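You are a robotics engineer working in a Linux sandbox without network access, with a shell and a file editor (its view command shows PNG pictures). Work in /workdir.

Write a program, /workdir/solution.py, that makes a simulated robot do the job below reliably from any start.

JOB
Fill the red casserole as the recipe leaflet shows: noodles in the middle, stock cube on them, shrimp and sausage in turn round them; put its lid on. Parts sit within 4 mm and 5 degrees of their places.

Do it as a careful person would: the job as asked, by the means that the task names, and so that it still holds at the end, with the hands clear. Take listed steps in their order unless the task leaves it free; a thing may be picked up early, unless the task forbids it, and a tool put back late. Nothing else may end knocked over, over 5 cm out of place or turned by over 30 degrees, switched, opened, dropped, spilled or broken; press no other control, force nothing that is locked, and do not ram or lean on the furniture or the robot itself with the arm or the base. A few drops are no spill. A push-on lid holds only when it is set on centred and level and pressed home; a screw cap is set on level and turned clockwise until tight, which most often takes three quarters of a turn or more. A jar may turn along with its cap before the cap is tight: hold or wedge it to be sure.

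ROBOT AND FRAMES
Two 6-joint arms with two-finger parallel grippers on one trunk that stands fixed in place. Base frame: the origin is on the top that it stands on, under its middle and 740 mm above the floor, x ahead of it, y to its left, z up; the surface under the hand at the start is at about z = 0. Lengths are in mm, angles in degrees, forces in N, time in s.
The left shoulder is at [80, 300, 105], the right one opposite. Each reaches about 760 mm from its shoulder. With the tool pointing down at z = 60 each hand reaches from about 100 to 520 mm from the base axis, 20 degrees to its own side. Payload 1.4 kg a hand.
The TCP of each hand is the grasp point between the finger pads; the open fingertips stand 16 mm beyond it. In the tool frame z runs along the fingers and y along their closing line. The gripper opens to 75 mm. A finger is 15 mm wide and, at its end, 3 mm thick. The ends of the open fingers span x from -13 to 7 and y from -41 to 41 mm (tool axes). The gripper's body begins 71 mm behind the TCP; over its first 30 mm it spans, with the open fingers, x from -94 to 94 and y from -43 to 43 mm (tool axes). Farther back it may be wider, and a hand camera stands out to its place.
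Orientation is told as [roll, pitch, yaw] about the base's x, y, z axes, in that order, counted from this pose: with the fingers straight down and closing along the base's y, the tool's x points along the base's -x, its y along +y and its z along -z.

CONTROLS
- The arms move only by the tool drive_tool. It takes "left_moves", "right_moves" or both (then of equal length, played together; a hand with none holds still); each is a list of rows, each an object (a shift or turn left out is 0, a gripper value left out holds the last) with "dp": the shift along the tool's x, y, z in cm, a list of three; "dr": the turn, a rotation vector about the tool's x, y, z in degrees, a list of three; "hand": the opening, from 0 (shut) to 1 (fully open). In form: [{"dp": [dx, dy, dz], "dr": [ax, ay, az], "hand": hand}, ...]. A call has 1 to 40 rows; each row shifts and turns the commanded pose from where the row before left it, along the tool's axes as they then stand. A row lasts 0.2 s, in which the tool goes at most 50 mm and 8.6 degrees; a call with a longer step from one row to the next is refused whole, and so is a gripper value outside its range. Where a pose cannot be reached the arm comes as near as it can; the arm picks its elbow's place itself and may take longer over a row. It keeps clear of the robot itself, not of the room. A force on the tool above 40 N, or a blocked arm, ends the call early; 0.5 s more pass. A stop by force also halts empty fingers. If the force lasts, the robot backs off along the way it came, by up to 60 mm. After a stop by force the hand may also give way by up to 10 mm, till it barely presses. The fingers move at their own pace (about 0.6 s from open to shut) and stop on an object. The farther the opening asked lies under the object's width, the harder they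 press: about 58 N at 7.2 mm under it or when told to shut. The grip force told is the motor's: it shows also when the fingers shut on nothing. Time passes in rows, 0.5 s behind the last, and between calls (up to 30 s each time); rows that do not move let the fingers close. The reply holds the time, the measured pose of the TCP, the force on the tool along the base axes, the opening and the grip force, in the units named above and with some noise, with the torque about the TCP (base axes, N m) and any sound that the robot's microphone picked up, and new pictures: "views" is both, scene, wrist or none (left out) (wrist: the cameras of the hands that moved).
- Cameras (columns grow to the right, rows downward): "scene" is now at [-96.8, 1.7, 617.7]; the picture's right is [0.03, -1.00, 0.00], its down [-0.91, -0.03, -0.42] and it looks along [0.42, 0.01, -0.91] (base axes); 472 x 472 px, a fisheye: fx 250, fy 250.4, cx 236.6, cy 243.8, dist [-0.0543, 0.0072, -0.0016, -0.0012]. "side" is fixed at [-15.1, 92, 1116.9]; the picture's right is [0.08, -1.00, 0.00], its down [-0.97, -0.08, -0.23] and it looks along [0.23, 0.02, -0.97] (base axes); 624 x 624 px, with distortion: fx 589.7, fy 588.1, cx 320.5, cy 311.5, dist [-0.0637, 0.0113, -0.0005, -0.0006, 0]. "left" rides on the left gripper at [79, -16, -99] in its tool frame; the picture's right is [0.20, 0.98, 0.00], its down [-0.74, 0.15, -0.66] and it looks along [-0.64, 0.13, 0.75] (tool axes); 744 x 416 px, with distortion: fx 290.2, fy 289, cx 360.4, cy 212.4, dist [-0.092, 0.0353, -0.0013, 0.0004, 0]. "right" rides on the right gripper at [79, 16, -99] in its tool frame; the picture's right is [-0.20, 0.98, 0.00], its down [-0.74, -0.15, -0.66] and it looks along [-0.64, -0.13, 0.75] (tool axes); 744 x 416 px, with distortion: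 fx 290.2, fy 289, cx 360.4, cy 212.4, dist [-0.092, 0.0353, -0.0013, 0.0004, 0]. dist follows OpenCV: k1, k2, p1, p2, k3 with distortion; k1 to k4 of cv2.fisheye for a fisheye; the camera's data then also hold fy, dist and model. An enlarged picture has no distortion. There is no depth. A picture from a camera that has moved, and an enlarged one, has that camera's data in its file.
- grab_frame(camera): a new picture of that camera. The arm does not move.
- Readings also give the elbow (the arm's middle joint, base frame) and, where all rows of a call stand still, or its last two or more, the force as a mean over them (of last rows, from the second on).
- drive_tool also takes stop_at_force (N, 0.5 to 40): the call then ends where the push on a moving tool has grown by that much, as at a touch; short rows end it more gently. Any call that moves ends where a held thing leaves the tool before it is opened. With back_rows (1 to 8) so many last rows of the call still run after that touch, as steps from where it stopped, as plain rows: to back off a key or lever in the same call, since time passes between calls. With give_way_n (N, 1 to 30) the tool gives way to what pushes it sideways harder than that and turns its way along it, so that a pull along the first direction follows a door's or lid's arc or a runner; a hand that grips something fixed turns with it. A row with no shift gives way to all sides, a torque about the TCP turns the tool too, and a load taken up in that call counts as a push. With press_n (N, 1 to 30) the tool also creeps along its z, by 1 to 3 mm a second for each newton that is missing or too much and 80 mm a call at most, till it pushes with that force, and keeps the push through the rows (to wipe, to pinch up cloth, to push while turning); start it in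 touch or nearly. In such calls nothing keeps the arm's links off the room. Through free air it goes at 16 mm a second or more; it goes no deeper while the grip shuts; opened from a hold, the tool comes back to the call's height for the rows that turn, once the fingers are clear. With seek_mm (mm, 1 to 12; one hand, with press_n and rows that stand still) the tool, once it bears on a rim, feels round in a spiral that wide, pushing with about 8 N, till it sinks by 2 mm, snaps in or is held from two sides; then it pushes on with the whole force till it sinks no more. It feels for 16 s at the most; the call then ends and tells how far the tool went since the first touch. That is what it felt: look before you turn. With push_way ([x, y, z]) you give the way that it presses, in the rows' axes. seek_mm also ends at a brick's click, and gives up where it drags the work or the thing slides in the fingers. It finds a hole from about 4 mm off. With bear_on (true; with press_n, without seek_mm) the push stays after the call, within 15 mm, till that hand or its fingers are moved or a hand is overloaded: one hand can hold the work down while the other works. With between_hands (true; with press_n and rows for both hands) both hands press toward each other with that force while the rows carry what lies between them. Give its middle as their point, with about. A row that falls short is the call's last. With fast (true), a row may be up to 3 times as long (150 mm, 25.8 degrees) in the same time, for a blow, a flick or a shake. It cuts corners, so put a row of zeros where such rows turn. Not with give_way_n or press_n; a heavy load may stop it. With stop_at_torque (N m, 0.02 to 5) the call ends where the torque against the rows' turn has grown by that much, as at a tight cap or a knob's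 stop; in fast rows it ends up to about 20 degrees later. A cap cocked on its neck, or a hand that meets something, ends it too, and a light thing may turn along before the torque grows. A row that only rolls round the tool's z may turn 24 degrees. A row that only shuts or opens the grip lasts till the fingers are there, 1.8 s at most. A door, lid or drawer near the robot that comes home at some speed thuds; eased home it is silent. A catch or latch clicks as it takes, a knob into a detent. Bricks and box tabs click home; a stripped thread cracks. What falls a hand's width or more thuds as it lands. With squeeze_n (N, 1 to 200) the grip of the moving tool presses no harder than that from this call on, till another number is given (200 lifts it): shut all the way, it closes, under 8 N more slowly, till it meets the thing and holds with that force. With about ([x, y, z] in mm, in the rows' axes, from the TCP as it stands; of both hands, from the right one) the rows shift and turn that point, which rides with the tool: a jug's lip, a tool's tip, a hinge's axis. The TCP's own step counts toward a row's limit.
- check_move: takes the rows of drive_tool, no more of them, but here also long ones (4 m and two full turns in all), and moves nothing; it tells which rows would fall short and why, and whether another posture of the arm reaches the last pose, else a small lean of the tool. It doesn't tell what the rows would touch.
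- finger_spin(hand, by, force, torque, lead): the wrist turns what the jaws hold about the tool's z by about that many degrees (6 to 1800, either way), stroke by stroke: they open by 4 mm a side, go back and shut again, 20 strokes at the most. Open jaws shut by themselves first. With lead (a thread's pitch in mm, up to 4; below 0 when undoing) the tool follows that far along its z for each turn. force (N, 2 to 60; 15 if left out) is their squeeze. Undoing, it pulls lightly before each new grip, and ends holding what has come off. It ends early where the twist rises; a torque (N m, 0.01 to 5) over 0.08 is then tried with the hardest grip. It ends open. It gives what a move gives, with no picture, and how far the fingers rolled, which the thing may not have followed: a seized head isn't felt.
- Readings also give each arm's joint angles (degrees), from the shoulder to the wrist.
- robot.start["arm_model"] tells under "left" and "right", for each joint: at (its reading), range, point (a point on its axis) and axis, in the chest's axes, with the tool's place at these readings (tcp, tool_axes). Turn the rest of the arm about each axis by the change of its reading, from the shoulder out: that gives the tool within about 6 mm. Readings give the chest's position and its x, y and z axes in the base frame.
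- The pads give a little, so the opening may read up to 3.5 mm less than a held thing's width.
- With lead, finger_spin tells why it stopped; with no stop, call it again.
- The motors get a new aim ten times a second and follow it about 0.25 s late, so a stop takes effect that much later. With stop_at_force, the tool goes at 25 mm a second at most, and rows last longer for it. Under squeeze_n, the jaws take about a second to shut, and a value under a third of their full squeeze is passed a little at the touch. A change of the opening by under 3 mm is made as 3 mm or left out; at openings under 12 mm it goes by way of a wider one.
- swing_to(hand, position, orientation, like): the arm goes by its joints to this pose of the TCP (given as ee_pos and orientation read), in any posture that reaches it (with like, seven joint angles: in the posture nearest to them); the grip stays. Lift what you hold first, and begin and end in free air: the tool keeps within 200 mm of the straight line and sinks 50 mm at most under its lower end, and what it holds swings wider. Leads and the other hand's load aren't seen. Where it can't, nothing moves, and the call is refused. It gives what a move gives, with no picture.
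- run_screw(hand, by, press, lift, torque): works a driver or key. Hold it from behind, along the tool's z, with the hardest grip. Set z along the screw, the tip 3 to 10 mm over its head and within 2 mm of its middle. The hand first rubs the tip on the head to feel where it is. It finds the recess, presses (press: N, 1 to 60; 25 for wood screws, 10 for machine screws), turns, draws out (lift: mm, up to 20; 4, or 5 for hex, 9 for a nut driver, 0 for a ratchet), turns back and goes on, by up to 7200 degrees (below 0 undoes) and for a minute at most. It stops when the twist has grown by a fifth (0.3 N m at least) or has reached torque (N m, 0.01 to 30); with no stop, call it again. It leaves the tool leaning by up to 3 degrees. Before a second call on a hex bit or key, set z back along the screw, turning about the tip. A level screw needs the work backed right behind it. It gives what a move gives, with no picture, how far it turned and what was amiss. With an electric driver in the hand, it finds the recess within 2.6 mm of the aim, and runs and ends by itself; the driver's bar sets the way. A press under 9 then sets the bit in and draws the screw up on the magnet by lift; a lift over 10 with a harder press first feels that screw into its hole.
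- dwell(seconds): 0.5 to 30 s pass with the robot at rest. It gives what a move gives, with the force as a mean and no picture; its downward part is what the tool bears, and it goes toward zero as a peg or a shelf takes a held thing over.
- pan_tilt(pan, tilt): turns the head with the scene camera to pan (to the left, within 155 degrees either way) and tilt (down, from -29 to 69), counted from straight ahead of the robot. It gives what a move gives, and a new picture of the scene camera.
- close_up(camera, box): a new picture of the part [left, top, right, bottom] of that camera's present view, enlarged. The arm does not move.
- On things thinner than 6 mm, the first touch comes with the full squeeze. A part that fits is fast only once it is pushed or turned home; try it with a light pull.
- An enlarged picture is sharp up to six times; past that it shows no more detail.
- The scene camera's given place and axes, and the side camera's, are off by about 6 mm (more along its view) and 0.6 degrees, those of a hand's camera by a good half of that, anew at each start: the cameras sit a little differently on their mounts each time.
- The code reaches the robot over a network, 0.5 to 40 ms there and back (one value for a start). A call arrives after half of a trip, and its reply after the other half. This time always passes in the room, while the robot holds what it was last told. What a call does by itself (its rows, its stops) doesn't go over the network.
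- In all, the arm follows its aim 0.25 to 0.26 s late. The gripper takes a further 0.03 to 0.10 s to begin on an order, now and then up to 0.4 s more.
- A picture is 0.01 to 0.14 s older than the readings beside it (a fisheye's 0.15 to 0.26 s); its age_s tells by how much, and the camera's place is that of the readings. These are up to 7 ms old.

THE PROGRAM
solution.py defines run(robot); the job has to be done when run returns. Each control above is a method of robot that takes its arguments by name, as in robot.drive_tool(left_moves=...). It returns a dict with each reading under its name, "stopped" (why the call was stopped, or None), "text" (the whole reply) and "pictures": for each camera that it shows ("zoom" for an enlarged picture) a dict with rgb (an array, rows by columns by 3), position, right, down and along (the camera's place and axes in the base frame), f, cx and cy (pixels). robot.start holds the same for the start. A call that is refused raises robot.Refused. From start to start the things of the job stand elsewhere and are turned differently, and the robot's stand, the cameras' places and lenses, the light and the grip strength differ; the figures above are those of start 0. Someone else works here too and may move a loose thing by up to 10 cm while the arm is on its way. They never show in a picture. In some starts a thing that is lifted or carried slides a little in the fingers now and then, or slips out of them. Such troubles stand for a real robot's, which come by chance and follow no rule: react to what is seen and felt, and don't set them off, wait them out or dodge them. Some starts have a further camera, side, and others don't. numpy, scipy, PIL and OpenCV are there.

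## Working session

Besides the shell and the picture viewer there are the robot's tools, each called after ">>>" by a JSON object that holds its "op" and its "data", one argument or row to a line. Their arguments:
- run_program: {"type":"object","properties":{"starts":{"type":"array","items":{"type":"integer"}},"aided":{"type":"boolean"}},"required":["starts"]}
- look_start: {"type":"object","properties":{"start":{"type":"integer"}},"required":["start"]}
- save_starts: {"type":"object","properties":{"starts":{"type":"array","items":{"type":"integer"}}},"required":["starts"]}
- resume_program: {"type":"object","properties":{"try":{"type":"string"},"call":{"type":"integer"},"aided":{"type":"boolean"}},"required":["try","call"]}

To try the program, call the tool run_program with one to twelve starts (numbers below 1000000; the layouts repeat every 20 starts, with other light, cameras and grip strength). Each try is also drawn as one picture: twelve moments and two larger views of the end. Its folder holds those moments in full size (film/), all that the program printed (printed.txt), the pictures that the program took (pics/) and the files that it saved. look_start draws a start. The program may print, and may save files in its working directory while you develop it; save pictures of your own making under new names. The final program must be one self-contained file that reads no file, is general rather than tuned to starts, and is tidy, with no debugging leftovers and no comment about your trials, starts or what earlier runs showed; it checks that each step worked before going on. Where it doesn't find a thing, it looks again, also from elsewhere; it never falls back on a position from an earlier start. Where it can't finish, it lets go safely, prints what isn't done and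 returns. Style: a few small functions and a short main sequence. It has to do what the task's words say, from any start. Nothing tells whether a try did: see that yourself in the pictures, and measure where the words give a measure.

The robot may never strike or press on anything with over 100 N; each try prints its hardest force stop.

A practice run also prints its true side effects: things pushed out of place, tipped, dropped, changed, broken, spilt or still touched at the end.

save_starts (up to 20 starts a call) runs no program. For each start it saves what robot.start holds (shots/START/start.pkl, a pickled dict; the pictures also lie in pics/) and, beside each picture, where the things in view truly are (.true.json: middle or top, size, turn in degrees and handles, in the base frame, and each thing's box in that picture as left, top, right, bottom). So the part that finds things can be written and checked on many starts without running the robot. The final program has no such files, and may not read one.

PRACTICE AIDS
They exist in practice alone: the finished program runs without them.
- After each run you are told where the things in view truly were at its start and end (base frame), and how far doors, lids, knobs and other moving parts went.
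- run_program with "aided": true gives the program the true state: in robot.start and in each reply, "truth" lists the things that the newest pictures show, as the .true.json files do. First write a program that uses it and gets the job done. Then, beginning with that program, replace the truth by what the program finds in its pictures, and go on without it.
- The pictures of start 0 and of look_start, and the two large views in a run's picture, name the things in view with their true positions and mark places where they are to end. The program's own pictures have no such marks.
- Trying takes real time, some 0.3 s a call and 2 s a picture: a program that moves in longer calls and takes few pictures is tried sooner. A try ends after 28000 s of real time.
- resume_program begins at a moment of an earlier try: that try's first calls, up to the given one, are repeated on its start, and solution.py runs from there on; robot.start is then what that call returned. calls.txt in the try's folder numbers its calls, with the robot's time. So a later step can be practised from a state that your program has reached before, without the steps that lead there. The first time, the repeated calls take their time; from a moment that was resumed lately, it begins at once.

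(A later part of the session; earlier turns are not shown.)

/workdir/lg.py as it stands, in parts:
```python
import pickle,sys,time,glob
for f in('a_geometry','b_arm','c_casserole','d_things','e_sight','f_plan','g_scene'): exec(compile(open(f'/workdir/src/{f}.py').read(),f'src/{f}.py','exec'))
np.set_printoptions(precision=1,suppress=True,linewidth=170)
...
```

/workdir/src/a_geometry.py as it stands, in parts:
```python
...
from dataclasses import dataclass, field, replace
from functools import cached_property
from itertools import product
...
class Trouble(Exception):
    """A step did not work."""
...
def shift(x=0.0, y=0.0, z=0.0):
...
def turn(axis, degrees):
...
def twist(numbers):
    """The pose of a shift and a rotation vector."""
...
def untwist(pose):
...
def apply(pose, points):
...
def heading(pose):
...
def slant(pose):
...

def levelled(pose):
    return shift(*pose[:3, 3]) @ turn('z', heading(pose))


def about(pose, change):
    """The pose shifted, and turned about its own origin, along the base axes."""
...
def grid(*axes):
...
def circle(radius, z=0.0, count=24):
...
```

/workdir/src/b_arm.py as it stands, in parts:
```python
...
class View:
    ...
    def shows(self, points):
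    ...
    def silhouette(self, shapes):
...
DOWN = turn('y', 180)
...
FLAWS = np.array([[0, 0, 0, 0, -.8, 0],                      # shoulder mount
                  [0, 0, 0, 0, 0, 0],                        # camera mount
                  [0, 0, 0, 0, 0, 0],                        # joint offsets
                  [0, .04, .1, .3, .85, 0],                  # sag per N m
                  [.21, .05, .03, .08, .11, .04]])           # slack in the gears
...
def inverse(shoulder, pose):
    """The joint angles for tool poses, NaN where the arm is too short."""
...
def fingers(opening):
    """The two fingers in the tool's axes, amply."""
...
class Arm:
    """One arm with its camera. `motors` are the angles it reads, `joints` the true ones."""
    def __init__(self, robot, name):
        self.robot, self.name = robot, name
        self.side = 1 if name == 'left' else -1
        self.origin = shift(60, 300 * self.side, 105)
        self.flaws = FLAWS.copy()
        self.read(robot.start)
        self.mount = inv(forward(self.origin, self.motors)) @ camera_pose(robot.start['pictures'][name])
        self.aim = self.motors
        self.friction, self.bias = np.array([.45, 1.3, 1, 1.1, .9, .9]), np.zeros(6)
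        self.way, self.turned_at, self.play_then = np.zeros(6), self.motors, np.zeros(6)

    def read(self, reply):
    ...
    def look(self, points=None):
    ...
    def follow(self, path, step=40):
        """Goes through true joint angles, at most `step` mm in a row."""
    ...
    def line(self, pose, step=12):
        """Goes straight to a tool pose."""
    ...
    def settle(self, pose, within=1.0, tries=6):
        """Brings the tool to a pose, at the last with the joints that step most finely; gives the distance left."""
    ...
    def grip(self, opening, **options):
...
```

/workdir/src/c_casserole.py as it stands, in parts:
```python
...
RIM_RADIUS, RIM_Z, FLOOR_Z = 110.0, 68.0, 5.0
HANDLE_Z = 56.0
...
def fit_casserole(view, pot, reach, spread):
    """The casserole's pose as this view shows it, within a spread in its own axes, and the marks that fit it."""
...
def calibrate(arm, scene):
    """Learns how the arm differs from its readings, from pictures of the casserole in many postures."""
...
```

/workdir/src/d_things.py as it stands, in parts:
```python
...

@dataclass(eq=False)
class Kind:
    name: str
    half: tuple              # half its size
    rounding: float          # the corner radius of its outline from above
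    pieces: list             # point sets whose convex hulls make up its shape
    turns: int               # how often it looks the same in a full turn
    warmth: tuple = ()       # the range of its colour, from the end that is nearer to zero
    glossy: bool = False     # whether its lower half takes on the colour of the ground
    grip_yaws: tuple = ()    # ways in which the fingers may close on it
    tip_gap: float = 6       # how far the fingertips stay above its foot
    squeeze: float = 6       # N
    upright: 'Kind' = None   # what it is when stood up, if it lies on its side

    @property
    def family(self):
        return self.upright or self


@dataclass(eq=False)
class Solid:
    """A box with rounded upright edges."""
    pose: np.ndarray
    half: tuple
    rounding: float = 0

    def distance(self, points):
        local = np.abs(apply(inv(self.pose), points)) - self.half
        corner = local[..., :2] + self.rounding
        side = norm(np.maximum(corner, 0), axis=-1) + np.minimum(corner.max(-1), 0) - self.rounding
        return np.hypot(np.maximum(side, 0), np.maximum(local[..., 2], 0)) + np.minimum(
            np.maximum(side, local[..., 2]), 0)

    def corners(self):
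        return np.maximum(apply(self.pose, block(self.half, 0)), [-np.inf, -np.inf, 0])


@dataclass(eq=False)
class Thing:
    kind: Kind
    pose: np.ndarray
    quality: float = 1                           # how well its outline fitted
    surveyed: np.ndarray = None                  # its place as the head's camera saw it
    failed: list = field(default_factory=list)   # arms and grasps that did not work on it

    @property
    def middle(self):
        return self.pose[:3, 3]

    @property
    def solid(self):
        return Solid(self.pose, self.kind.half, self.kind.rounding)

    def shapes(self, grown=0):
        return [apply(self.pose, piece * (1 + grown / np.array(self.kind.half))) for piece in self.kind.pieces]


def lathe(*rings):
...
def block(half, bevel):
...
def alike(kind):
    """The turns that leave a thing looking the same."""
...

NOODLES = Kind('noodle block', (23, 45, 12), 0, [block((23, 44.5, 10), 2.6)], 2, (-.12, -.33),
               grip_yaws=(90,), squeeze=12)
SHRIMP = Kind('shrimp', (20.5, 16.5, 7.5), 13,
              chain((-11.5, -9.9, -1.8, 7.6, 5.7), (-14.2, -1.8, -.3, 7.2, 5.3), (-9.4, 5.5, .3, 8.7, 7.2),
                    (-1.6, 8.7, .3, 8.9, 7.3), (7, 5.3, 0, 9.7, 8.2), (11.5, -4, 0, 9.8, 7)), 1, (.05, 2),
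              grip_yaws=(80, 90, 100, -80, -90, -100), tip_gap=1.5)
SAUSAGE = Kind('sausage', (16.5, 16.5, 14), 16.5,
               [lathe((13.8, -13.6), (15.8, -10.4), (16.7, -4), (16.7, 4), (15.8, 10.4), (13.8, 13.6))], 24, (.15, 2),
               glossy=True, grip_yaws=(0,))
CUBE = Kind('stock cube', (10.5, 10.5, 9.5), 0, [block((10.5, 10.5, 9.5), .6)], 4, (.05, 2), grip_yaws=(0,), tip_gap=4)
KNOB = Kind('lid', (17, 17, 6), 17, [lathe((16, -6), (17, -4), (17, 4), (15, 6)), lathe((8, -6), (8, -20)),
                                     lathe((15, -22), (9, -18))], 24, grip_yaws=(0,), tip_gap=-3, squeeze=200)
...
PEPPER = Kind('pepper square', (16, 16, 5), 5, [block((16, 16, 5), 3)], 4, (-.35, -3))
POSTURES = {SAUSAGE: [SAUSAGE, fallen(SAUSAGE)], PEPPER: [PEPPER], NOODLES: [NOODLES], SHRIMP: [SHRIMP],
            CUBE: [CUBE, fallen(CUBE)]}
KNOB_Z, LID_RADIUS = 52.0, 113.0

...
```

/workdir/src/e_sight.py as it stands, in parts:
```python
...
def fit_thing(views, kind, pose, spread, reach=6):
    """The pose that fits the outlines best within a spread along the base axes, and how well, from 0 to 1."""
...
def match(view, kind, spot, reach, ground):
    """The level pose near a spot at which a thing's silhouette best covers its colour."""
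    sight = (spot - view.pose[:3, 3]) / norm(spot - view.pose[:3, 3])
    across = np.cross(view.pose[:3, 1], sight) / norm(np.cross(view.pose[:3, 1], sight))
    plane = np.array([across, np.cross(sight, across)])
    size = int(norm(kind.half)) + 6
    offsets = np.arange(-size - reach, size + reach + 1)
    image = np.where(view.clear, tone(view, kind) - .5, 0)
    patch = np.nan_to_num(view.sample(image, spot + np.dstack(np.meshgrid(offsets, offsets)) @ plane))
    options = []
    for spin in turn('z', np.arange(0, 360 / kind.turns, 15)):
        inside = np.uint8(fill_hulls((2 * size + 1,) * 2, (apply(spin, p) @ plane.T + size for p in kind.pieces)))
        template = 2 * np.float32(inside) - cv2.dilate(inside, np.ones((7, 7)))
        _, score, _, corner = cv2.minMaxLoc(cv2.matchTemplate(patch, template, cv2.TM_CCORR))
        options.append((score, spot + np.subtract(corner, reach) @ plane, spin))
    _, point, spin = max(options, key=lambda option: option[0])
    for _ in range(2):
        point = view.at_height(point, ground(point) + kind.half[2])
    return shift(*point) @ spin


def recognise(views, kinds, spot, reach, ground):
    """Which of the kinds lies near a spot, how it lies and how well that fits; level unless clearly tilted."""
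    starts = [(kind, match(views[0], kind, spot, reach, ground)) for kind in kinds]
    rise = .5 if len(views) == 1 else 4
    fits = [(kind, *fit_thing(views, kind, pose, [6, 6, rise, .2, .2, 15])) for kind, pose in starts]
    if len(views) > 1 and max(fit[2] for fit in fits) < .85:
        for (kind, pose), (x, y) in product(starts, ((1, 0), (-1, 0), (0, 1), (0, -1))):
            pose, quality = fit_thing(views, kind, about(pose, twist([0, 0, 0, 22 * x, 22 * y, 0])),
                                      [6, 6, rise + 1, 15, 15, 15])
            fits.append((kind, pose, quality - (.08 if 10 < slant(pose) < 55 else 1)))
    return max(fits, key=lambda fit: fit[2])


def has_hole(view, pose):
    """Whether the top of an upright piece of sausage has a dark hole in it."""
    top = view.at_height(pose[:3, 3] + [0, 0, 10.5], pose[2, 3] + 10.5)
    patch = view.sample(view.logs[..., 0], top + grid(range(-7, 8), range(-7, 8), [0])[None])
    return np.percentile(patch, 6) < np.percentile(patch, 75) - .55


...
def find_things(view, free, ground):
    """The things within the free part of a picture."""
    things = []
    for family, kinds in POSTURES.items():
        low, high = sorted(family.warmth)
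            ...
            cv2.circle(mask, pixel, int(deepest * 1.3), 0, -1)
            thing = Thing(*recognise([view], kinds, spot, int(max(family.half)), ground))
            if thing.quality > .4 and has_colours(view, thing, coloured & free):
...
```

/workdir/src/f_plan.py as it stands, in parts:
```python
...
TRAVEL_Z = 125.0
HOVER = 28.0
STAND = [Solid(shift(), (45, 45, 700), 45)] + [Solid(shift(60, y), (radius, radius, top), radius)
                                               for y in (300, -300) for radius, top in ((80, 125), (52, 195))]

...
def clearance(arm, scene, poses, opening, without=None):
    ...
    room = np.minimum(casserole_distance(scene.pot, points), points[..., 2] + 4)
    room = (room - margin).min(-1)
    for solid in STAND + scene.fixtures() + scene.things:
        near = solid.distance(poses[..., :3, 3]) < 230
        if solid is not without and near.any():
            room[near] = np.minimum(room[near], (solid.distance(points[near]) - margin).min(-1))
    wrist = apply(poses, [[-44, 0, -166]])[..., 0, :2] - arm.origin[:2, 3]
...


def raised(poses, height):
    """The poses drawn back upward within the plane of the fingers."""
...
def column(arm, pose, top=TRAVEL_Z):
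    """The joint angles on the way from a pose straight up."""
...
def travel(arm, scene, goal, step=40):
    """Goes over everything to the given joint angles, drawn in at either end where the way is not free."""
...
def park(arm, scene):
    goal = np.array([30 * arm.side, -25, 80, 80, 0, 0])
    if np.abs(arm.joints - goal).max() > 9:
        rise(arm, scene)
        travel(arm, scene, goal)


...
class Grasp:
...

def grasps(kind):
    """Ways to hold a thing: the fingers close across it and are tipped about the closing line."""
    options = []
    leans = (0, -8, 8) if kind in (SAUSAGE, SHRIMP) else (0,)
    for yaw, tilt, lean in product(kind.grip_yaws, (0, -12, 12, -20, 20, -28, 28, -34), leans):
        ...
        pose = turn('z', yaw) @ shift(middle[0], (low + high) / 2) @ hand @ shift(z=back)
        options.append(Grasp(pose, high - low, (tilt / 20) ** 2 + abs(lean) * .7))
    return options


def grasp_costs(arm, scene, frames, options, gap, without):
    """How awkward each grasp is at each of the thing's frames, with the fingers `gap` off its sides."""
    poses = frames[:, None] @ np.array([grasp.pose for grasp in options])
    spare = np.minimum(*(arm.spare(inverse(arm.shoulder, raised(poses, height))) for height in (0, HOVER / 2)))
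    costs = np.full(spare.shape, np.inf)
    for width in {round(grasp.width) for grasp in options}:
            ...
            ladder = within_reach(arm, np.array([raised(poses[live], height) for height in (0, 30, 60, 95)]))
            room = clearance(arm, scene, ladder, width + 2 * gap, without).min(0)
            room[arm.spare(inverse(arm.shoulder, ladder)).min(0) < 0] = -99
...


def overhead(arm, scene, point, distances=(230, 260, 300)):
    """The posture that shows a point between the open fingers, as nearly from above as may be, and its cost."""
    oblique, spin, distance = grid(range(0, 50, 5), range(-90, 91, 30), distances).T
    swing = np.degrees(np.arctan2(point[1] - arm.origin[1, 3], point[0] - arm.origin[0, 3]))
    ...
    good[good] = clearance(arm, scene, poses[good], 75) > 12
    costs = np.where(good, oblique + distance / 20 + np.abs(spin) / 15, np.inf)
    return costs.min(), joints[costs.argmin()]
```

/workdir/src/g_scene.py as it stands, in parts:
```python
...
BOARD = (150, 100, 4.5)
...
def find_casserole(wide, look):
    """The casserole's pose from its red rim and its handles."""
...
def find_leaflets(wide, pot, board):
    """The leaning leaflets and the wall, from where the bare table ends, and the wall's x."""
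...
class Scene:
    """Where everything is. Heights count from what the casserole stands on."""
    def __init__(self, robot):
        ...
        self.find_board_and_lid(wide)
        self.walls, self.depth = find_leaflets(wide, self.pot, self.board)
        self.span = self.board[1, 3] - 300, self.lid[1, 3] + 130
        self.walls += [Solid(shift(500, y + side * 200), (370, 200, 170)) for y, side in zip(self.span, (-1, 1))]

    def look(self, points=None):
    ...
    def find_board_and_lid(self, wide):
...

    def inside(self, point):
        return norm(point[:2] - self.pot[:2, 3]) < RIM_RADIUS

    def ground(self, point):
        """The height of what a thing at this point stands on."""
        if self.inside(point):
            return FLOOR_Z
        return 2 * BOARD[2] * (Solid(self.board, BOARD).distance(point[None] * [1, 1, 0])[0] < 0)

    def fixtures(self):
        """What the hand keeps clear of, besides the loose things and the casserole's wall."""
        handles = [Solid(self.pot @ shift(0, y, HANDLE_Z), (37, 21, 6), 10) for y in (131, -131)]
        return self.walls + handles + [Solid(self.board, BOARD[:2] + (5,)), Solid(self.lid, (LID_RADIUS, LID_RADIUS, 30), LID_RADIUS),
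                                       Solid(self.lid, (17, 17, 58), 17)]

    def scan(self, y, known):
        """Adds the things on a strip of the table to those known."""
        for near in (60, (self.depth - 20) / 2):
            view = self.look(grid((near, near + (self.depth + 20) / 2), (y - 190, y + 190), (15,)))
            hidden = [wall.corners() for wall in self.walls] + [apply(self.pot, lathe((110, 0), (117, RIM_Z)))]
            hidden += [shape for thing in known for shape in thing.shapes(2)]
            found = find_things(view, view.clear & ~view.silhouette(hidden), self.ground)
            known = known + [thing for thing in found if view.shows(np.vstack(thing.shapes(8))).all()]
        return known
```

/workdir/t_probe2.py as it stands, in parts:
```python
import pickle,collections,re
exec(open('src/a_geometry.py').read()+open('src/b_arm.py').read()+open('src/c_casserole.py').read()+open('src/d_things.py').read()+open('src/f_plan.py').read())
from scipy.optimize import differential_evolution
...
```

```bash
cd /workdir; python3 - <<'E'
s=open('src/g_scene.py').read()
a=s.index("    def inside(self")
s=s[:a]+'''    def inside(self, point):
        return norm(point[:2] - self.pot[:2, 3]) < RIM_RADIUS

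    def contents(self):
        return [thing for thing in self.things if self.inside(thing.middle)]

    def ground(self, point, kind):
        """The height of what a thing at this point stands on."""
        if kind is KNOB:
            return KNOB_Z - KNOB.half[2] + SEAT_Z * (norm(point[:2] - self.pot[:2, 3]) < 2 * RIM_RADIUS - 30)
        bases = [thing.solid for thing in self.contents() if thing.kind is NOODLES and kind is not NOODLES]
        for base in bases + [Solid(self.board @ shift(z=BOARD[2]), BOARD)]:
            if base.distance(np.array([[*point[:2], base.pose[2, 3]]]))[0] < 3 * (base.half is not BOARD):
                return base.pose[2, 3] + base.half[2]
        return FLOOR_Z * self.inside(point)

    def fixtures(self):
        """What the hand keeps clear of, besides the loose things and the casserole's wall."""
        handles = [Solid(self.pot @ shift(0, y, HANDLE_Z), (37, 21, 6), 10) for y in (131, -131)]
        return self.walls + handles + [Solid(self.board, BOARD[:2] + (5,)),
                                       Solid(self.lid, (LID_RADIUS, LID_RADIUS, 32), LID_RADIUS)]

    def scan(self, y, known):
        """Adds the things on a strip of the table to those known."""
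        for near in (60, (self.depth - 20) / 2):
            view = self.look(grid((near, near + (self.depth + 20) / 2), (y - 190, y + 190), (15,)))
            hidden = [wall.corners() for wall in self.walls] + [apply(self.pot, lathe((110, 0), (117, RIM_Z)))]
            hidden += [shape for thing in known for shape in thing.shapes(2)]
            found = find_things(view, view.clear & ~view.silhouette(hidden), self.ground)
            known = known + [thing for thing in found if view.shows(np.vstack(thing.shapes(8))).all()]
        return known

    def follow_casserole(self, wide):
        """Notes where the casserole is now; tells whether it has been moved."""
        pot = levelled(find_casserole(wide, self.look))
        pot = min(pot @ turn('z', [0, 180]), key=lambda pose: difference(pose, self.pot)[1]) @ shift(z=-pot[2, 3])
        if np.less(difference(pot, self.pot), (3, 2)).all():
            return False
        for thing in self.contents():
            thing.pose = pot @ inv(self.pot) @ thing.pose
        self.pot = pot
        return True

    def survey(self):
        """Finds the things on the table anew; those that have not moved keep what the hands have learnt of them."""
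        wide, contents = self.look(), self.contents()
        self.follow_casserole(wide)
        self.find_board_and_lid(wide)
        found = []
        for y in self.board[1, 3] + np.array([-45, 250, 530, -200]):
            found = self.scan(y, found)
            families = [thing.kind.family for thing in found + contents]
            if all(families.count(kind) >= len(places) for kind, places in RECIPE):
                break
        for number, thing in enumerate(found):
            thing.surveyed = thing.pose
            for old in self.things:
                if old.kind.family is thing.kind.family and old.surveyed is not None:
                    if norm((old.surveyed - thing.pose)[:2, 3]) < 2.5:
                        found[number] = old
        self.things = found + contents
'''
s=s.replace("        self.walls, self.depth = find_leaflets(wide, self.pot, self.board)\n        self.span = self.board[1, 3] - 300, self.lid[1, 3] + 130\n        self.walls += [Solid(shift(500, y + side * 200), (370, 200, 170)) for y, side in zip(self.span, (-1, 1))]\n",
"        self.walls, self.depth = find_leaflets(wide, self.pot, self.board)\n        unsurveyed = self.board[1, 3] - 500, self.lid[1, 3] + 350\n        self.walls += [Solid(shift(500, y), (370, 200, height)) for y, height in zip(unsurveyed, (170, 100))]\n")
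open('src/g_scene.py','w').write(s)

s=open('src/a_geometry.py').read()
s=s.replace('''def levelled(pose):''','''def difference(pose, other):
    """How far apart two poses are, in mm and in degrees."""
    change = untwist(inv(pose) @ other)
    return norm(change[:3]), norm(change[3:])


def levelled(pose):''')
open('src/a_geometry.py','w').write(s)

s=open('src/d_things.py').read()
a=s.index("KNOB_Z, LID_RADIUS")
s=s[:a]+'''KNOB_Z, LID_RADIUS, SEAT_Z = 52.0, 113.0, 61.0

# The leaflet's steps: what goes in, and its places in the casserole's frame.
QUARTERS = turn('z', [0, 90, 180, 270])
RECIPE = [(NOODLES, shift([23.8, -23.8], 0, FLOOR_Z + 12)),
          (SHRIMP, QUARTERS @ shift(-27.3, 76.6, FLOOR_Z + 7.5)),
          (SAUSAGE, QUARTERS @ shift(29.3, 71, FLOOR_Z + 14)),
          (CUBE, shift([0], 0, FLOOR_Z + 24 + 9.5))]
'''
s=s.replace('''NOODLES = Kind(''','''def nearest_alike(kind, pose, other):
    """The same thing's pose, turned as nearly like another as it looks the same."""
    poses = pose @ alike(kind)
    return poses[(poses[:, :3, :3] * other[:3, :3]).sum((1, 2)).argmax()]


NOODLES = Kind(''',1)
s=s.replace("    failed: list = field(default_factory=list)   # arms and grasps that did not work on it","    failed: list = field(default_factory=list)   # the tool poses of grasps that did not work on it")
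open('src/d_things.py','w').write(s)

s=open('src/e_sight.py').read()
s=s.replace("ground(point) + kind.half[2]","ground(point, kind) + kind.half[2]")
a=s.index("def recognise");b=s.index("def has_hole")
s=s[:a]+'''def recognise(views, starts):
    """The kind, pose and quality that fit best from some first guesses; level unless two views show a clear tilt."""
    rise = .5 if len(views) == 1 else 4
    fits = [(kind, *fit_thing(views, kind, levelled(pose), [6, 6, rise, .2, .2, 15])) for kind, pose in starts]
    if len(views) > 1 and max(fit[2] for fit in fits) < .87:
        for (kind, pose, _), (x, y) in product(list(fits), ((1, 0), (-1, 0), (0, 1), (0, -1))):
            pose, quality = fit_thing(views, kind, about(pose, twist([0, 0, 0, 22 * x, 22 * y, 0])),
                                      [6, 6, rise, 15, 15, 15])
            fits.append((kind, pose, quality - (.08 if 10 < slant(pose) < 55 else 1)))
    return max(fits, key=lambda fit: fit[2])


def guesses(view, family, spot, reach, ground):
    return [(kind, match(view, kind, spot, reach, ground)) for kind in POSTURES.get(family, [family])]


'''+s[b:]
s=s.replace("for family, kinds in POSTURES.items():","for family in POSTURES:")
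s=s.replace("Thing(*recognise([view], kinds, spot, int(max(family.half)), ground))","Thing(*recognise([view], guesses(view, family, spot, int(max(family.half)), ground)))")
open('src/e_sight.py','w').write(s)

s=open('src/f_plan.py').read()
s=s.replace('''    for solid in STAND + scene.fixtures() + scene.things:
        near = solid.distance(poses[..., :3, 3]) < 230
        if solid is not without and near.any():
''','''    for solid in STAND + scene.fixtures() + [thing.solid for thing in scene.things if thing is not without]:
        near = (solid.distance(poses[..., :3, 3]) < 230) & (points[..., 2].min(-1) < solid.corners()[:, 2].max() + 20)
        if near.any():
''')
s=s.replace('''    room = (room - margin).min(-1)
''','''    room = np.minimum((room - margin).min(-1), 20)
''')
s=s.replace('''def grasps(kind):''','''@cache
def grasps(kind):''')
s=s.replace("leans = (0, -8, 8) if kind in (SAUSAGE, SHRIMP) else (0,)","leans = (0, -8, 8) if kind is SAUSAGE else (0,)")
s=s.replace("(tilt / 20) ** 2 + abs(lean) * .7))","(tilt / 20) ** 2 + abs(lean) * .7 + 2 * (yaw % 90 != 0)))")
s=s.replace('''def grasp_costs(arm, scene, frames, options, gap, without):''','''def grasp_costs(arm, scene, frames, options, gap, thing):''')
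s=s.replace('''    spare = np.minimum(*(arm.spare(inverse(arm.shoulder, raised(poses, height))) for height in (0, HOVER / 2)))
''','''    level_up_to = 60 if thing and thing.kind is KNOB else HOVER / 2
    spare = np.minimum(*(arm.spare(inverse(arm.shoulder, raised(poses, height))) for height in (0, level_up_to)))
''').replace("width + 2 * gap, without).min(0)","width + 2 * gap, thing).min(0)")
s=s.replace("grid(range(0, 50, 5), range(-90, 91, 30), distances)","grid(range(-30, 50, 5), range(-90, 91, 30), distances)").replace("np.where(good, oblique + distance","np.where(good, np.abs(oblique) + distance")
s+='''

@dataclass(eq=False)
class Move:
    cost: float
    thing: Thing
    arm: Arm
    frame: np.ndarray    # the thing's pose, turned as the grasp takes it
    grasp: Grasp
    goals: np.ndarray    # where that frame may be set down


def best_move(arm, scene, thing, goals, onward=0):
    """The least awkward way for an arm to take a thing to one of some goals, each with a further cost."""
    options, frames = grasps(thing.kind), thing.pose @ alike(thing.kind)
    taking = grasp_costs(arm, scene, frames, options, TAKING_GAP, thing)
    tools = frames[:, None] @ np.array([grasp.pose for grasp in options])
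    for tool in thing.failed:
        taking += 6 + 25 * ((tools[..., :3, :3] * tool[:3, :3]).sum((2, 3)) > 2.85)
    leaving = grasp_costs(arm, scene, goals, options, LEAVING_GAP, thing) + np.reshape(onward, (-1, 1))
    costs = taking.min(0) + leaving.min(0) + [grasp.cost for grasp in options]
    best = costs.argmin()
    cost = costs[best] + overhead(arm, scene, thing.middle)[0] / 8 + 10 * (1 - thing.quality)
    goal = goals[leaving[:, best].argmin()]
    return Move(cost, thing, arm, frames[taking[:, best].argmin()], options[best], goal[None])


def free_spots(scene, thing, count=4):
    """Roomy places on the board or the table, neither too near the robot nor too far, as poses of their ground."""
    points = grid(range(150, 460, 15), np.arange(-130, 330, 15) + scene.board[1, 3], (10,))
    solids = STAND + scene.walls + [other.solid for other in scene.things if other is not thing]
    solids += [Solid(pose, (radius, radius, 99), radius) for pose, radius in ((scene.pot, 140), (scene.lid, 120))]
    room = np.min([solid.distance(points) for solid in solids], axis=0) - max(thing.kind.half)
    off_edge = np.abs(Solid(scene.board, BOARD[:2] + (999,)).distance(points)) - max(thing.kind.half)
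    worth = np.minimum(room, 35) + 3 * np.minimum(off_edge - 8, 0) - norm(points[:, :2] - [290, -20], axis=1) / 12
    spots = []
    for _ in range(count):
        best = points[np.where(room > 8, worth, worth - 999).argmax()]
        spots.append(shift(*best[:2], scene.ground(best, thing.kind)))
        worth = worth - 999 * (norm(points - best, axis=1) < 60)
    return np.array(spots)


def resting(kind, spots, tipped=0):
    """The poses, by spot and in twelve turns, of a thing that is tipped about its y and just touches the ground."""
    lowest = apply(turn('y', tipped), np.vstack(kind.pieces))[:, 2].min() if tipped else -kind.half[2]
    return spots[:, None] @ turn('z', np.arange(0, 360, 30)) @ shift(z=-lowest) @ turn('y', tipped)


def detours(arms, movers, scene, thing, goals):
    """Moves to a free spot, from which the thing is easier to take on; a fallen thing is stood up there if it can be."""
    kind, spots = thing.kind, free_spots(scene, thing)
    options, frames = grasps(kind.family), resting(kind.family, spots).reshape(-1, 4, 4)
    onward = np.min([(grasp_costs(arm, scene, frames, options, TAKING_GAP, thing)
                      + grasp_costs(arm, scene, goals, options, LEAVING_GAP, thing).min(0)).min(1)
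                     for arm in arms], axis=0).reshape(len(spots), -1, 12 // np.gcd(12, kind.family.turns))
    onward = np.broadcast_to(onward.min((1, 2) if kind.upright else 1, keepdims=True), onward.shape).ravel()
    ways = ((-64, 15), (64, 15), (-56, 30), (56, 30), (0, 70)) if kind.upright else ((0, 15),)
    stops = np.vstack([resting(kind, spots, tipped).reshape(-1, 4, 4) for tipped, _ in ways])
    return [best_move(arm, scene, thing, stops, np.concatenate([onward + cost for _, cost in ways])) for arm in movers]


def choose_move(arms, movers, scene, things, goals):
    """The best move of one of the things by one of the movers: straight to a goal if that is easy, else a detour."""
    moves = [best_move(arm, scene, thing, goals) for thing in things for arm in movers if not thing.kind.upright]
    if min((move.cost for move in moves), default=np.inf) > 45 and things[0].kind is not KNOB:
        moves += [move for thing in things for move in detours(arms, movers, scene, thing, goals)]
    move = min(moves, key=lambda option: option.cost)
    if move.cost == np.inf:
        raise Trouble(f'the {move.thing.kind.name} is out of reach')
    return move
'''
s=s.replace("HOVER = 28.0\n","HOVER = 28.0\nTAKING_GAP, LEAVING_GAP = 5.5, 3.5     # between each finger and the thing\n")
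s=s.replace("    goals: np.ndarray    # where that frame may be set down","    goal: np.ndarray     # where that frame is to be set down").replace("options[best], goal[None])","options[best], goal)")
open('src/f_plan.py','w').write(s)
s=open('src/a_geometry.py').read()
s=s.replace("from functools import cached_property","from functools import cache, cached_property")
open('src/a_geometry.py','w').write(s)
s=open('src/b_arm.py').read()
s=s.replace("        self.aim = self.motors\n","        self.aim, self.load = self.motors, None\n",1)
open('src/b_arm.py','w').write(s)
E
cat > src/h_moves.py <<'E'


# ---------------------------------------------------------------- handling

def around(point, radius):
    return point + grid((-radius, radius), (-radius, radius), (-radius / 3, radius / 3))


def look_down(arm, scene, point, radius, distances=(230, 260, 300)):
    cost, joints = overhead(arm, scene, point, distances)
    if cost == np.inf:
        raise Trouble(f'the {arm.name} hand has no view from above')
    rise(arm, scene)
    if arm.opening < 70:
        arm.grip(75)
    travel(arm, scene, joints)
    return arm.look(around(point, radius))


def hover(arm, scene, tool, opening):
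    """Brings the hand, opened as far as given, to just above a tool pose."""
    path = column(arm, raised(tool, HOVER))
    rise(arm, scene)
    travel(arm, scene, path[-1])
    arm.grip(opening)
    arm.follow(path[-2::-1], 14)
    arm.settle(raised(tool, HOVER), 2)


def descend(arm, tool):
    arm.line(raised(tool, 5))
    arm.settle(raised(tool, 3), 2)
    return arm.settle(tool)


def size_up(arm, scene, thing):
    """Looks down on a thing, and corrects its pose and those of its neighbours."""
    view = look_down(arm, scene, thing.middle, max(thing.kind.half) + 40)
    before = thing.middle
    starts = guesses(view, thing.kind.family, before, 16, scene.ground)
    kind, pose, quality = recognise([view], [(thing.kind, thing.pose)] + starts)
    print('  size', kind.name, (pose[:3, 3] - before).round(1), round(quality, 2))  # DEBUG
    if quality < .4:
        raise Trouble(f'the {kind.name} is not where it was')
    thing.kind, thing.pose, thing.quality = kind, pose, quality
    for other in scene.things:
        if other is not thing and norm(other.middle - before) < 100 and not scene.inside(other.middle):
            guess = shift(*(thing.middle - before)[:2]) @ other.pose
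            pose, quality = fit_thing([view], other.kind, guess, [6, 6, .5, .2, .2, 10], 9)
            if quality > .5:
                other.pose = pose
    return view


def reach_for(arms, scene, move, goals):
    """Brings the hand over a thing, measures it from two sides and plans anew until the plan holds."""
    arm, thing = move.arm, move.thing
    top = size_up(arm, scene, thing)
    for _ in range(3):
        move = choose_move(arms, [arm], scene, [thing], goals)
        hover(arm, scene, move.frame @ move.grasp.pose, move.grasp.width + 2 * TAKING_GAP)
        views, planned = [top, arm.look(around(thing.middle, max(thing.kind.half) + 16))], thing.kind
        others = [guess for guess in guesses(top, planned.family, thing.middle, 5, scene.ground)
                  if guess[0] is not planned]
        kind, pose, quality = recognise(views, [(planned, thing.pose)] + others)
        frame = nearest_alike(kind, pose, move.frame)
        print('  hover', kind.name, bool(kind.upright), untwist(inv(move.frame) @ frame).round(1), 'tilt', slant(pose).round(), 'q', round(quality, 2), 'cost', round(move.cost), 'tool', slant(move.frame @ move.grasp.pose @ DOWN).round())  # DEBUG
        if quality < .4:
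            raise Trouble(f'the {kind.name} is not where it was')
        thing.kind, thing.pose = kind, pose
        if kind is planned and np.less(difference(frame, move.frame), (6, 8)).all():
            return replace(move, frame=frame)
    raise Trouble(f'the {thing.kind.name} could not be measured')


def take(scene, move):
    """Grips the thing below the hand and checks the grip."""
    arm, thing, grasp = move.arm, move.thing, move.grasp
    left = descend(arm, move.frame @ grasp.pose)
    arm.grip(0, squeeze_n=thing.kind.squeeze)
    print('  grip', round(arm.opening, 1), 'of', round(grasp.width, 1), 'left', round(left, 1))  # DEBUG
    if not -7 < arm.opening - grasp.width < 3:
        arm.grip(grasp.width + 2 * TAKING_GAP)
        raise Trouble(f'the fingers missed the {thing.kind.name}')
    hold = inv(arm.pose) @ move.frame
    hold[1, 3] = inv(grasp.pose)[1, 3]
    arm.load = Load(thing, hold, arm.opening, move.frame)
    scene.things = [other for other in scene.things if other is not thing]


def check_load(arm):
    """Looks at how the thing sits in the fingers."""
    load = arm.load
    if arm.opening < load.width - 9:
        raise Trouble(f'the {load.thing.kind.name} has slipped out')
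    guess = arm.pose @ load.hold
    view = arm.look(around(guess[:3, 3], max(load.thing.kind.half) + 16))
    pose, quality = fit_thing([view], load.thing.kind, arm.pose @ load.hold, [3, 3, 2, 4, 4, 3], 7)
    print('  held', untwist(inv(load.hold) @ inv(arm.pose) @ pose).round(1), round(quality, 2), round(arm.opening, 1))  # DEBUG
    if quality > .4:
        load.hold = inv(arm.pose) @ pose


def local_error(view, scene):
    """How the casserole seems shifted from where the hand is: what the arm's model still gets wrong there."""
    pot, marks = fit_casserole(view, scene.pot, 6, [2, 2, 1, .3, .3, .3])
    loose, more = fit_casserole(view, scene.pot, 14, [10, 10, 3, .5, .5, 3])
    print('  ring', untwist(inv(scene.pot) @ pot).round(1), marks.shape[1], untwist(inv(scene.pot) @ loose).round(1), more.shape[1])  # DEBUG
    if more.shape[1] > 1.3 * marks.shape[1] + 10:
        raise Trouble('the casserole has been moved')
    return pot @ inv(scene.pot)


def set_down(arm, scene, goal):
    """Carries the load to a pose and lets go of it there."""
    load, kind = arm.load, arm.load.thing.kind
    top = TRAVEL_Z + 40 * (kind is KNOB)
    rise(arm, scene, top)
    travel(arm, scene, column(arm, goal @ inv(load.hold), top)[-1], 25)
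    check_load(arm)
    error = local_error(arm.look(), scene) if scene.inside(goal[:3, 3]) else np.eye(4)
    if grasp_costs(arm, scene, goal[None], [Grasp(inv(load.hold), load.width, 0)], 0, None).min() == np.inf:
        raise Trouble(f'the {kind.name} sits too badly in the fingers')
    tool = shift(z=.5) @ error @ goal @ inv(load.hold)
    arm.follow(column(arm, raised(tool, HOVER / 2), top)[-2::-1], 12)
    left = descend(arm, tool)
    print('  down, left', round(left, 1))  # DEBUG
    let_go(arm, scene)
    scene.things.append(Thing(kind, goal))


def let_go(arm, scene):
    arm.load = None
    arm.grip(min(arm.opening + 2 * LEAVING_GAP + 1, 75))
    arm.line(raised(arm.pose, HOVER / 2), 8)
    rise(arm, scene)


def put_aside(arm, scene):
    """Sets the load down on a free spot, or else where it was taken from."""
    load = arm.load
    goals = np.array([load.origin])
    if load.thing.kind is not KNOB:
        goals = np.vstack([resting(load.thing.kind, free_spots(scene, load.thing)).reshape(-1, 4, 4), goals])
    costs = grasp_costs(arm, scene, goals, [Grasp(inv(load.hold), load.width, 0)], LEAVING_GAP, None)
    tool = shift(z=1) @ (goals[costs.argmin()] if costs.min() < np.inf else load.origin) @ inv(load.hold)
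    top = TRAVEL_Z + 40 * (load.thing.kind is KNOB)
    path = column(arm, tool, top)
    rise(arm, scene, top)
    travel(arm, scene, path[-1], 25)
    arm.follow(path[-2::-1], 10)
    let_go(arm, scene)


def clear_away(arms, scene):
    """Frees the hands, whatever they were doing, and parks them."""
    for arm, _ in product(arms, range(3)):
        try:
            if arm.load and arm.opening > 8:
                put_aside(arm, scene)
            arm.load = None
            park(arm, scene)
        except Trouble as trouble:
            print('While clearing away:', trouble)


def transfer(arms, scene, things, goals):
    """Takes one of the things to one of the goals, or nearer to that; gives the arm that did it."""
    move = choose_move(arms, arms, scene, things, goals)
    print(' move', move.thing.kind.name, move.thing.middle.round(), move.arm.name, round(move.cost), '->', move.goal[:3, 3].round(), slant(move.goal).round())  # DEBUG
    for arm in arms:
        if arm is not move.arm:
            park(arm, scene)
    try:
        move = reach_for(arms, scene, move, goals)
        take(scene, move)
    except Trouble:
        move.thing.failed.append(move.frame @ move.grasp.pose)
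        raise
    set_down(move.arm, scene, move.goal)
    return move


def push_home(arms, scene, thing, place):
    """Pushes a noodle block into its place with the shut fingers, where it sticks out most; tells whether it could."""
    now = inv(place) @ nearest_alike(NOODLES, thing.pose, place)
    faces = [turn('z', yaw) @ shift(along, depth) for yaw, depth, alongs in
             ((90, 23, (-30, 0, 30)), (-90, 23, (-30, 0, 30)), (0, 45, (0,)), (180, 45, (0,))) for along in alongs]
    proud = np.array([(inv(face) @ now @ face)[1, 3] for face in faces])
    worth = proud * [1.3 if min(np.abs(face[:2, 3])) < 1 else 1 for face in faces]
    for number in np.argsort(-worth)[:3]:
        end = place @ faces[number] @ shift(y=FINGER_BACK)
        frames = end @ shift(y=proud[number] + 4) @ alike(BLADE)
        costs = np.array([grasp_costs(arm, scene, frames, grasps(BLADE), 0, None) for arm in arms])
        if proud[number] > 1 and costs.min() < np.inf:
            which, way, tilt = np.unravel_index(costs.argmin(), costs.shape)
            arm, blade = arms[which], alike(BLADE)[way] @ grasps(BLADE)[tilt].pose
            print(' push', arm.name, faces[number][:2, 3].round(), proud[number].round(1), costs.min().round())  # DEBUG
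            park(arms[which - 1], scene) if len(arms) > 1 else None
            start = frames[way] @ grasps(BLADE)[tilt].pose
            hover(arm, scene, start, 0)
            descend(arm, start)
            arm.line(end @ shift(y=1.2) @ blade, 3)
            arm.settle(end @ blade)
            arm.line(start, 6)
            rise(arm, scene)
            thing.pose = place @ faces[number] @ shift(y=-proud[number]) @ inv(faces[number]) @ now
            return arm
    return None


def inspect(arms, scene, last=None):
    """Looks into the casserole, from a second side if need be, and notes where the things in it are."""
    middle, expected = scene.pot[:3, 3], scene.contents()
    costs = {arm: overhead(arm, scene, middle, (330,))[0] + 10 * (arm is not last) for arm in arms}
    found = []
    for arm, distance in zip(sorted(arms, key=costs.get)[:1] * 2, (330, 280)):
        for other in arms:
            if other is not arm:
                park(other, scene)
        view = look_down(arm, scene, middle, 105, (distance,))
        view.pose = inv(local_error(view, scene)) @ view.pose
        for thing in [thing for thing in expected if thing not in found]:
            pose, quality = fit_thing([view], thing.kind, thing.pose, [4, 4, .4, .3, .3, 6], 7)
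            if quality > .5:
                thing.pose, thing.quality = pose, quality
                found.append(thing)
        if len(found) < len(expected) or last is None:
            free = view.silhouette([apply(scene.pot, circle(RIM_RADIUS - 6, RIM_Z))]) & view.clear
            free &= ~view.silhouette([shape for thing in found for shape in thing.shapes(2)])
            found += find_things(view, free, scene.ground)
        if len(found) >= len(expected):
            break
    scene.things = [thing for thing in scene.things if thing not in expected] + found
E
cat > src/i_main.py <<'E'


# ---------------------------------------------------------------- the job

def misfit(thing, place):
    """How far a thing is from a place, as a share of what the job allows."""
    offset = inv(place) @ nearest_alike(thing.kind, thing.pose, place)
    askew = 0 if thing.kind is SAUSAGE else abs(heading(offset))
    return max(norm(offset[:2, 3]) / 4, askew / 5, slant(offset) / 10, 9 * bool(thing.kind.upright))


def open_step(scene, limits):
    """The first kind in the recipe that is not yet in place: the numbers of its open places, and the things for them."""
    for kind, places in RECIPE:
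        spare, numbers = [thing for thing in scene.things if thing.kind.family is kind], []
        for number, place in enumerate(scene.pot @ places):
            good = [thing for thing in spare if misfit(thing, place) < limits[kind, number]]
            if good:
                spare.remove(good[0])
                limits[kind, number] = max(limits[kind, number], .8)
            else:
                numbers.append(number)
        if numbers:
            return kind, numbers, spare
    return None


def fill_one(arms, scene, limits, kind, numbers, spare):
    """Puts right a thing that lies wrongly in the casserole, or else fetches the next one."""
    places = scene.pot @ dict(RECIPE)[kind][numbers]
    strays = [thing for thing in spare if scene.inside(thing.middle)]
    noodles_in = sum(thing.kind is NOODLES for thing in scene.contents())
    if not spare:
        raise Trouble(f'no {kind.name} is to be seen')
    if strays:
        thing, nearest = min(product(strays, range(len(places))), key=lambda pair: misfit(pair[0], places[pair[1]]))
        spare, places = [thing], places[[nearest]]
        limits[kind, numbers[nearest]] += .06
        pusher = kind is NOODLES and noodles_in > 1 and misfit(thing, places[0]) < 4 and push_home(arms, scene, thing, places[0])
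        if pusher:
            return inspect(arms, scene, pusher)
    if kind is NOODLES and noodles_in > len(strays[:1]):
        places = shift(*(places[:, :3, 3] - scene.pot[:3, 3]).T * [[.38], [.38], [0]]) @ places
    move = transfer(arms, scene, spare, np.vstack(places[:, None] @ alike(kind)))
    if strays or scene.inside(move.goal[:3, 3]):
        inspect(arms, scene, move.arm)


def fill(arms, scene):
    limits = {(kind, number): .6 for kind, places in RECIPE for number in range(len(places))}
    troubles, unsure = 0, False
    for _ in range(50):
        try:
            step = open_step(scene, limits)
            if unsure or not scene.things or step and not any(scene.inside(thing.middle) for thing in step[2]):
                clear_away(arms, scene)
                scene.survey()
                if unsure:
                    inspect(arms, scene)
                unsure, step = False, open_step(scene, limits)
            print([(t.kind.name[:3], round(min(misfit(t, p) for p in scene.pot @ dict(RECIPE)[t.kind.family]), 2), round(t.quality, 2)) for t in scene.contents()])  # DEBUG
            if not step:
                return
            fill_one(arms, scene, limits, *step)
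        except Trouble as trouble:
            print('Looking again:', trouble)
            troubles, unsure = troubles + 1, True
            if troubles > 14:
                raise
    raise Trouble('the parts did not all come to their places')


def put_lid_on(arms, scene):
    for _ in range(5):
        try:
            clear_away(arms, scene)
            scene.survey()
            knob = Thing(KNOB, scene.lid @ shift(z=KNOB_Z))
            seat = scene.pot @ shift(z=SEAT_Z + KNOB_Z)
            arm = transfer(arms, scene, [knob], seat @ alike(KNOB)).arm
            view = look_down(arm, scene, seat[:3, 3], 125)
            print(fit_thing([view], KNOB, seat, [6, 6, 3, .3, .3, 1]))
            return
        except Trouble as trouble:
            print('Looking again:', trouble)
    raise Trouble('the lid is not on')


def calibrated(arms, scene):
    """The arms that could be calibrated, each in a time in which the casserole stood still."""
    ready = []
    for arm, _ in product(arms, range(3)):
        if arm not in ready:
            try:
                calibrate(arm, scene)
                ready.append(arm)
            except Trouble as trouble:
                print('Looking again:', trouble)
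            clear_away(arms, scene)
            if scene.follow_casserole(scene.look()) and arm in ready:
                ready.remove(arm)
            if arm not in ready:
                arm.flaws = FLAWS.copy()
    if not ready:
        raise Trouble('no arm could be calibrated')
    return ready


def run(robot):
    arms, scene = [Arm(robot, 'left'), Arm(robot, 'right')], None
    try:
        for arm in arms:
            arm.follow([arm.parked * [0, 1, 1, 1, 1, 1], arm.parked])
        scene = Scene(robot)
        ready = calibrated(arms, scene)
        fill(ready, scene)
        put_lid_on(ready, scene)
        print('The casserole is filled and its lid is on.')
    except (Trouble, robot.Refused) as trouble:
        print('Not done:', trouble)
    if scene:
        clear_away(arms, scene)
E
python3 - <<'E'
s=open('/workdir/src/f_plan.py').read()
s=s.replace('''    goal = np.array([30 * arm.side, -25, 80, 80, 0, 0])
    if np.abs(arm.joints - goal).max() > 9:
        rise(arm, scene)
        travel(arm, scene, goal)''','''    if np.abs(arm.joints - arm.parked).max() > 9:
        rise(arm, scene)
        travel(arm, scene, arm.parked)''')
s=s.replace('''def best_move(''','''@dataclass(eq=False)
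class Load:
    thing: Thing
    hold: np.ndarray     # its pose in the tool's axes
    width: float
    origin: np.ndarray   # where it was taken from


def best_move(''')
open('/workdir/src/f_plan.py','w').write(s)
s=open('/workdir/src/b_arm.py').read()
s=s.replace("        self.flaws = FLAWS.copy()\n","        self.parked = np.array([30. * self.side, -25, 80, 80, 0, 0])\n        self.flaws = FLAWS.copy()\n",1)
open('/workdir/src/b_arm.py','w').write(s)
s=open('/workdir/src/d_things.py').read()
s=s.replace("POSTURES =","BLADE = Kind('shut fingers', (9, 0, 12), 0, [block((9, 0, 12), 0)], 2, grip_yaws=(0,), tip_gap=7)\nFINGER_BACK = 4.5\nPOSTURES =")
open('/workdir/src/d_things.py','w').write(s)
s=open('/workdir/lg.py').read()
s=s.replace("'g_scene')","'g_scene','h_moves','i_main')")
open('/workdir/lg.py','w').write(s)
E
cat > t11.py <<'E'
# offline planning on the surveyed scenes
from lg import *
from surv import survey
class Fake:
    def __init__(s,S): s.S=S;s.start=dict(pictures=dict(scene=S['full']));s.seq=['all','pot','all','near','far']
    def pan_tilt(s,**k): return dict(pictures=dict(scene=s.S['full']))
    def close_up(s,**k): return dict(pictures=dict(zoom=s.S[s.seq.pop(0)]))
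def mkarm(name):
    a=Arm.__new__(Arm);a.name=name;a.side=1 if a.name=='left' else -1;a.origin=shift(60,300*a.side,105);a.flaws=FLAWS.copy();a.opening=75
    a.mount=pickle.load(open('runs/013_start1/log.pkl','rb'))['log'][0 if name=='left' else -1]['mount'];return a
if __name__=='__main__':
  arms=[mkarm(n) for n in('left','right')]
  for s in map(int,sys.argv[1:]):
    S,T=survey(s);sc=Scene(Fake(S));sc.things=sc.scan(0,[]);out=[];t0=time.time()
    for t in sc.things:   # true postures
        m=min(T,key=lambda x:norm(x['centre'][:2]-t.middle[:2]))
        if t.kind.upright and m['tilt']<50: t.kind=t.kind.upright;t.pose=shift(*t.middle[:2],m['centre'][2])@turn('z',m['yaw'])
    limits={(k,n):.6 for k,p in RECIPE for n in range(len(p))}
    for i in range(22):
        step=open_step(sc,limits)
        if not step: break
        kind,numbers,spare=step;places=sc.pot@dict(RECIPE)[kind][numbers];real=places
        if kind is NOODLES and len(numbers)==1: places=shift(*(places[:,:3,3]-sc.pot[:3,3]).T*[[.38],[.38],[0]])@places
        try: m=choose_move(arms,arms,sc,spare,np.vstack(places[:,None]@alike(kind)))
        except Trouble as e: out.append(f'FAIL {[x.middle.round() for x in spare]}');break
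        ins=sc.inside(m.goal[:3,3]);out.append(f"{kind.name[:2]}{m.arm.name[0].upper()}{m.cost:.0f}"+('' if ins else f'>{slant(m.goal):.0f}'))
        m.thing.pose=m.goal
        if kind is NOODLES and ins and len(numbers)==1: m.thing.pose=real[0]
        if slant(m.goal)>40: m.thing.kind=kind;p=m.goal[:3,3];m.thing.pose=shift(*p[:2],sc.ground(p,kind)+kind.half[2])
    k=Thing(KNOB,sc.lid@shift(z=KNOB_Z))
    try: m=choose_move(arms,arms,sc,[k],sc.pot@shift(z=SEAT_Z+KNOB_Z)@alike(KNOB));out.append(f'lid{m.arm.name[0]}{m.cost:.0f}')
    except Trouble: out.append('LIDFAIL')
    print(s,' '.join(out),'t%.0f'%(time.time()-t0),flush=True)
E
export OMP_NUM_THREADS=1; (python3 t11.py 20 21 22 23 24 25 26 27 28 29 > o1.txt 2>&1 &) ; python3 t11.py 30 31 32 33 34 35 36 37 38 39 > o2.txt 2>&1; sleep 20; cat o1.txt o2.txt
```

```text
20 noR7 FAIL [array([ 567., -133.,   12.])] lidl4 t0
21 noR5 noR19 shR18 shL19 shR24 shR54>0 shL34 saR11 saR11 saR13 saL20 stR15 lidl4 t12
22 noL6 noR24 shL19 shL35 shR40>0 shL18 shR54>0 shL35 saL11 saL13 saR24 saR38>0 saL12 stR15 lidl4 t13
23 noR6 noR19 shR18 shR47>0 shR19 shL68>0 shL21 shR111>0 shL36 saR11 saR11 saR12 FAIL [array([ 160., -286.,   23.])] lidl4 t20
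24 noR6 noR22 shR19 shL81>0 shL20 FAIL [array([ 215., -181.,    8.]), array([ 597., -201.,    8.])] lidl4 t10
25 noL6 noR21 shL18 shR20 shR53>0 shL35 FAIL [array([ 550., -137.,    8.])] lidl4 t7
26 noR6 noR19 shR18 shR18 shR41>0 shL18 shR54>0 shL36 saR11 saR12 saR14 saR14 stR25 lidl6 t13
27 noR7 noR37>0 noL18 shL18 shL19 shL35 shR72>0 shL37 saL13 saL13 saR15 saR19 FAIL [array([ 464., -199.,    9.])] lidl4 t8
28 noL5 noR20 shL18 shL19 shR35 shL39 saR12 saR12 saL14 saR18 stR29 lidl4 t9
29 noL6 noL21 shL19 shL19 shL54>0 shL35 shL54>0 shL35 saL11 saL12 saL13 saL21 FAIL [array([657.,  10.,   9.])] lidl4 t11
30 noR6 noR18 shR18 shR18 shR56>0 shL35 FAIL [array([ 604., -235.,    8.])] lidl4 t6
31 noR6 noR37>0 noL19 shR20 shL20 shR61>0 shL35 shR73>0 shL36 saR12 saR12 saL13 saR80>0 saR28>64 saL15 stR18 lidl4 t15
32 noL7 noL25 shL18 shL19 shL36 shR54>0 shL35 saL12 saL13 saL14 saR29>0 saL14 stR22 lidl4 t10
33 noL5 noL21 shL18 shL18 shL53>0 shL35 shR53>0 shL34 saL11 saL13 saL13 saR36>0 saL14 stR17 lidl4 t14
34 noR6 noR20 shR18 shR35 shR45>0 shR19 shR86>0 shR36 saR11 saR11 saR14 saR26 stR20 lidl4 t14
35 noR7 noL22 shR18 shL18 shR18 shR53>0 shL35 saR11 saR12 saR17 saR20 stR13 lidl4 t10
36 noR7 noR37>0 noL18 shL19 shL21 shR54>0 shL35 shL55>0 shL36 saR12 saR13 saL14 saR15 stR17 lidl4 t13
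37 noR6 noR36>0 noL18 shL19 shL21 shL32 shR54>0 shL36 saR13 saR17 saR20 saR52>64 saL13 stR23 lidl4 t7
38 noR6 noR22 shR18 shR19 shL19 shR92>0 shL36 saR12 saR12 saR26>64 saL11 FAIL [array([ 688., -162.,   14.])] lidl4 t10
39 noL5 noR25 shL18 shL18 shR19 shR35 saR12 saR14 saR71>64 saL13 saR85>0 saR27>64 saL15 stR13 lidl4 t9
```

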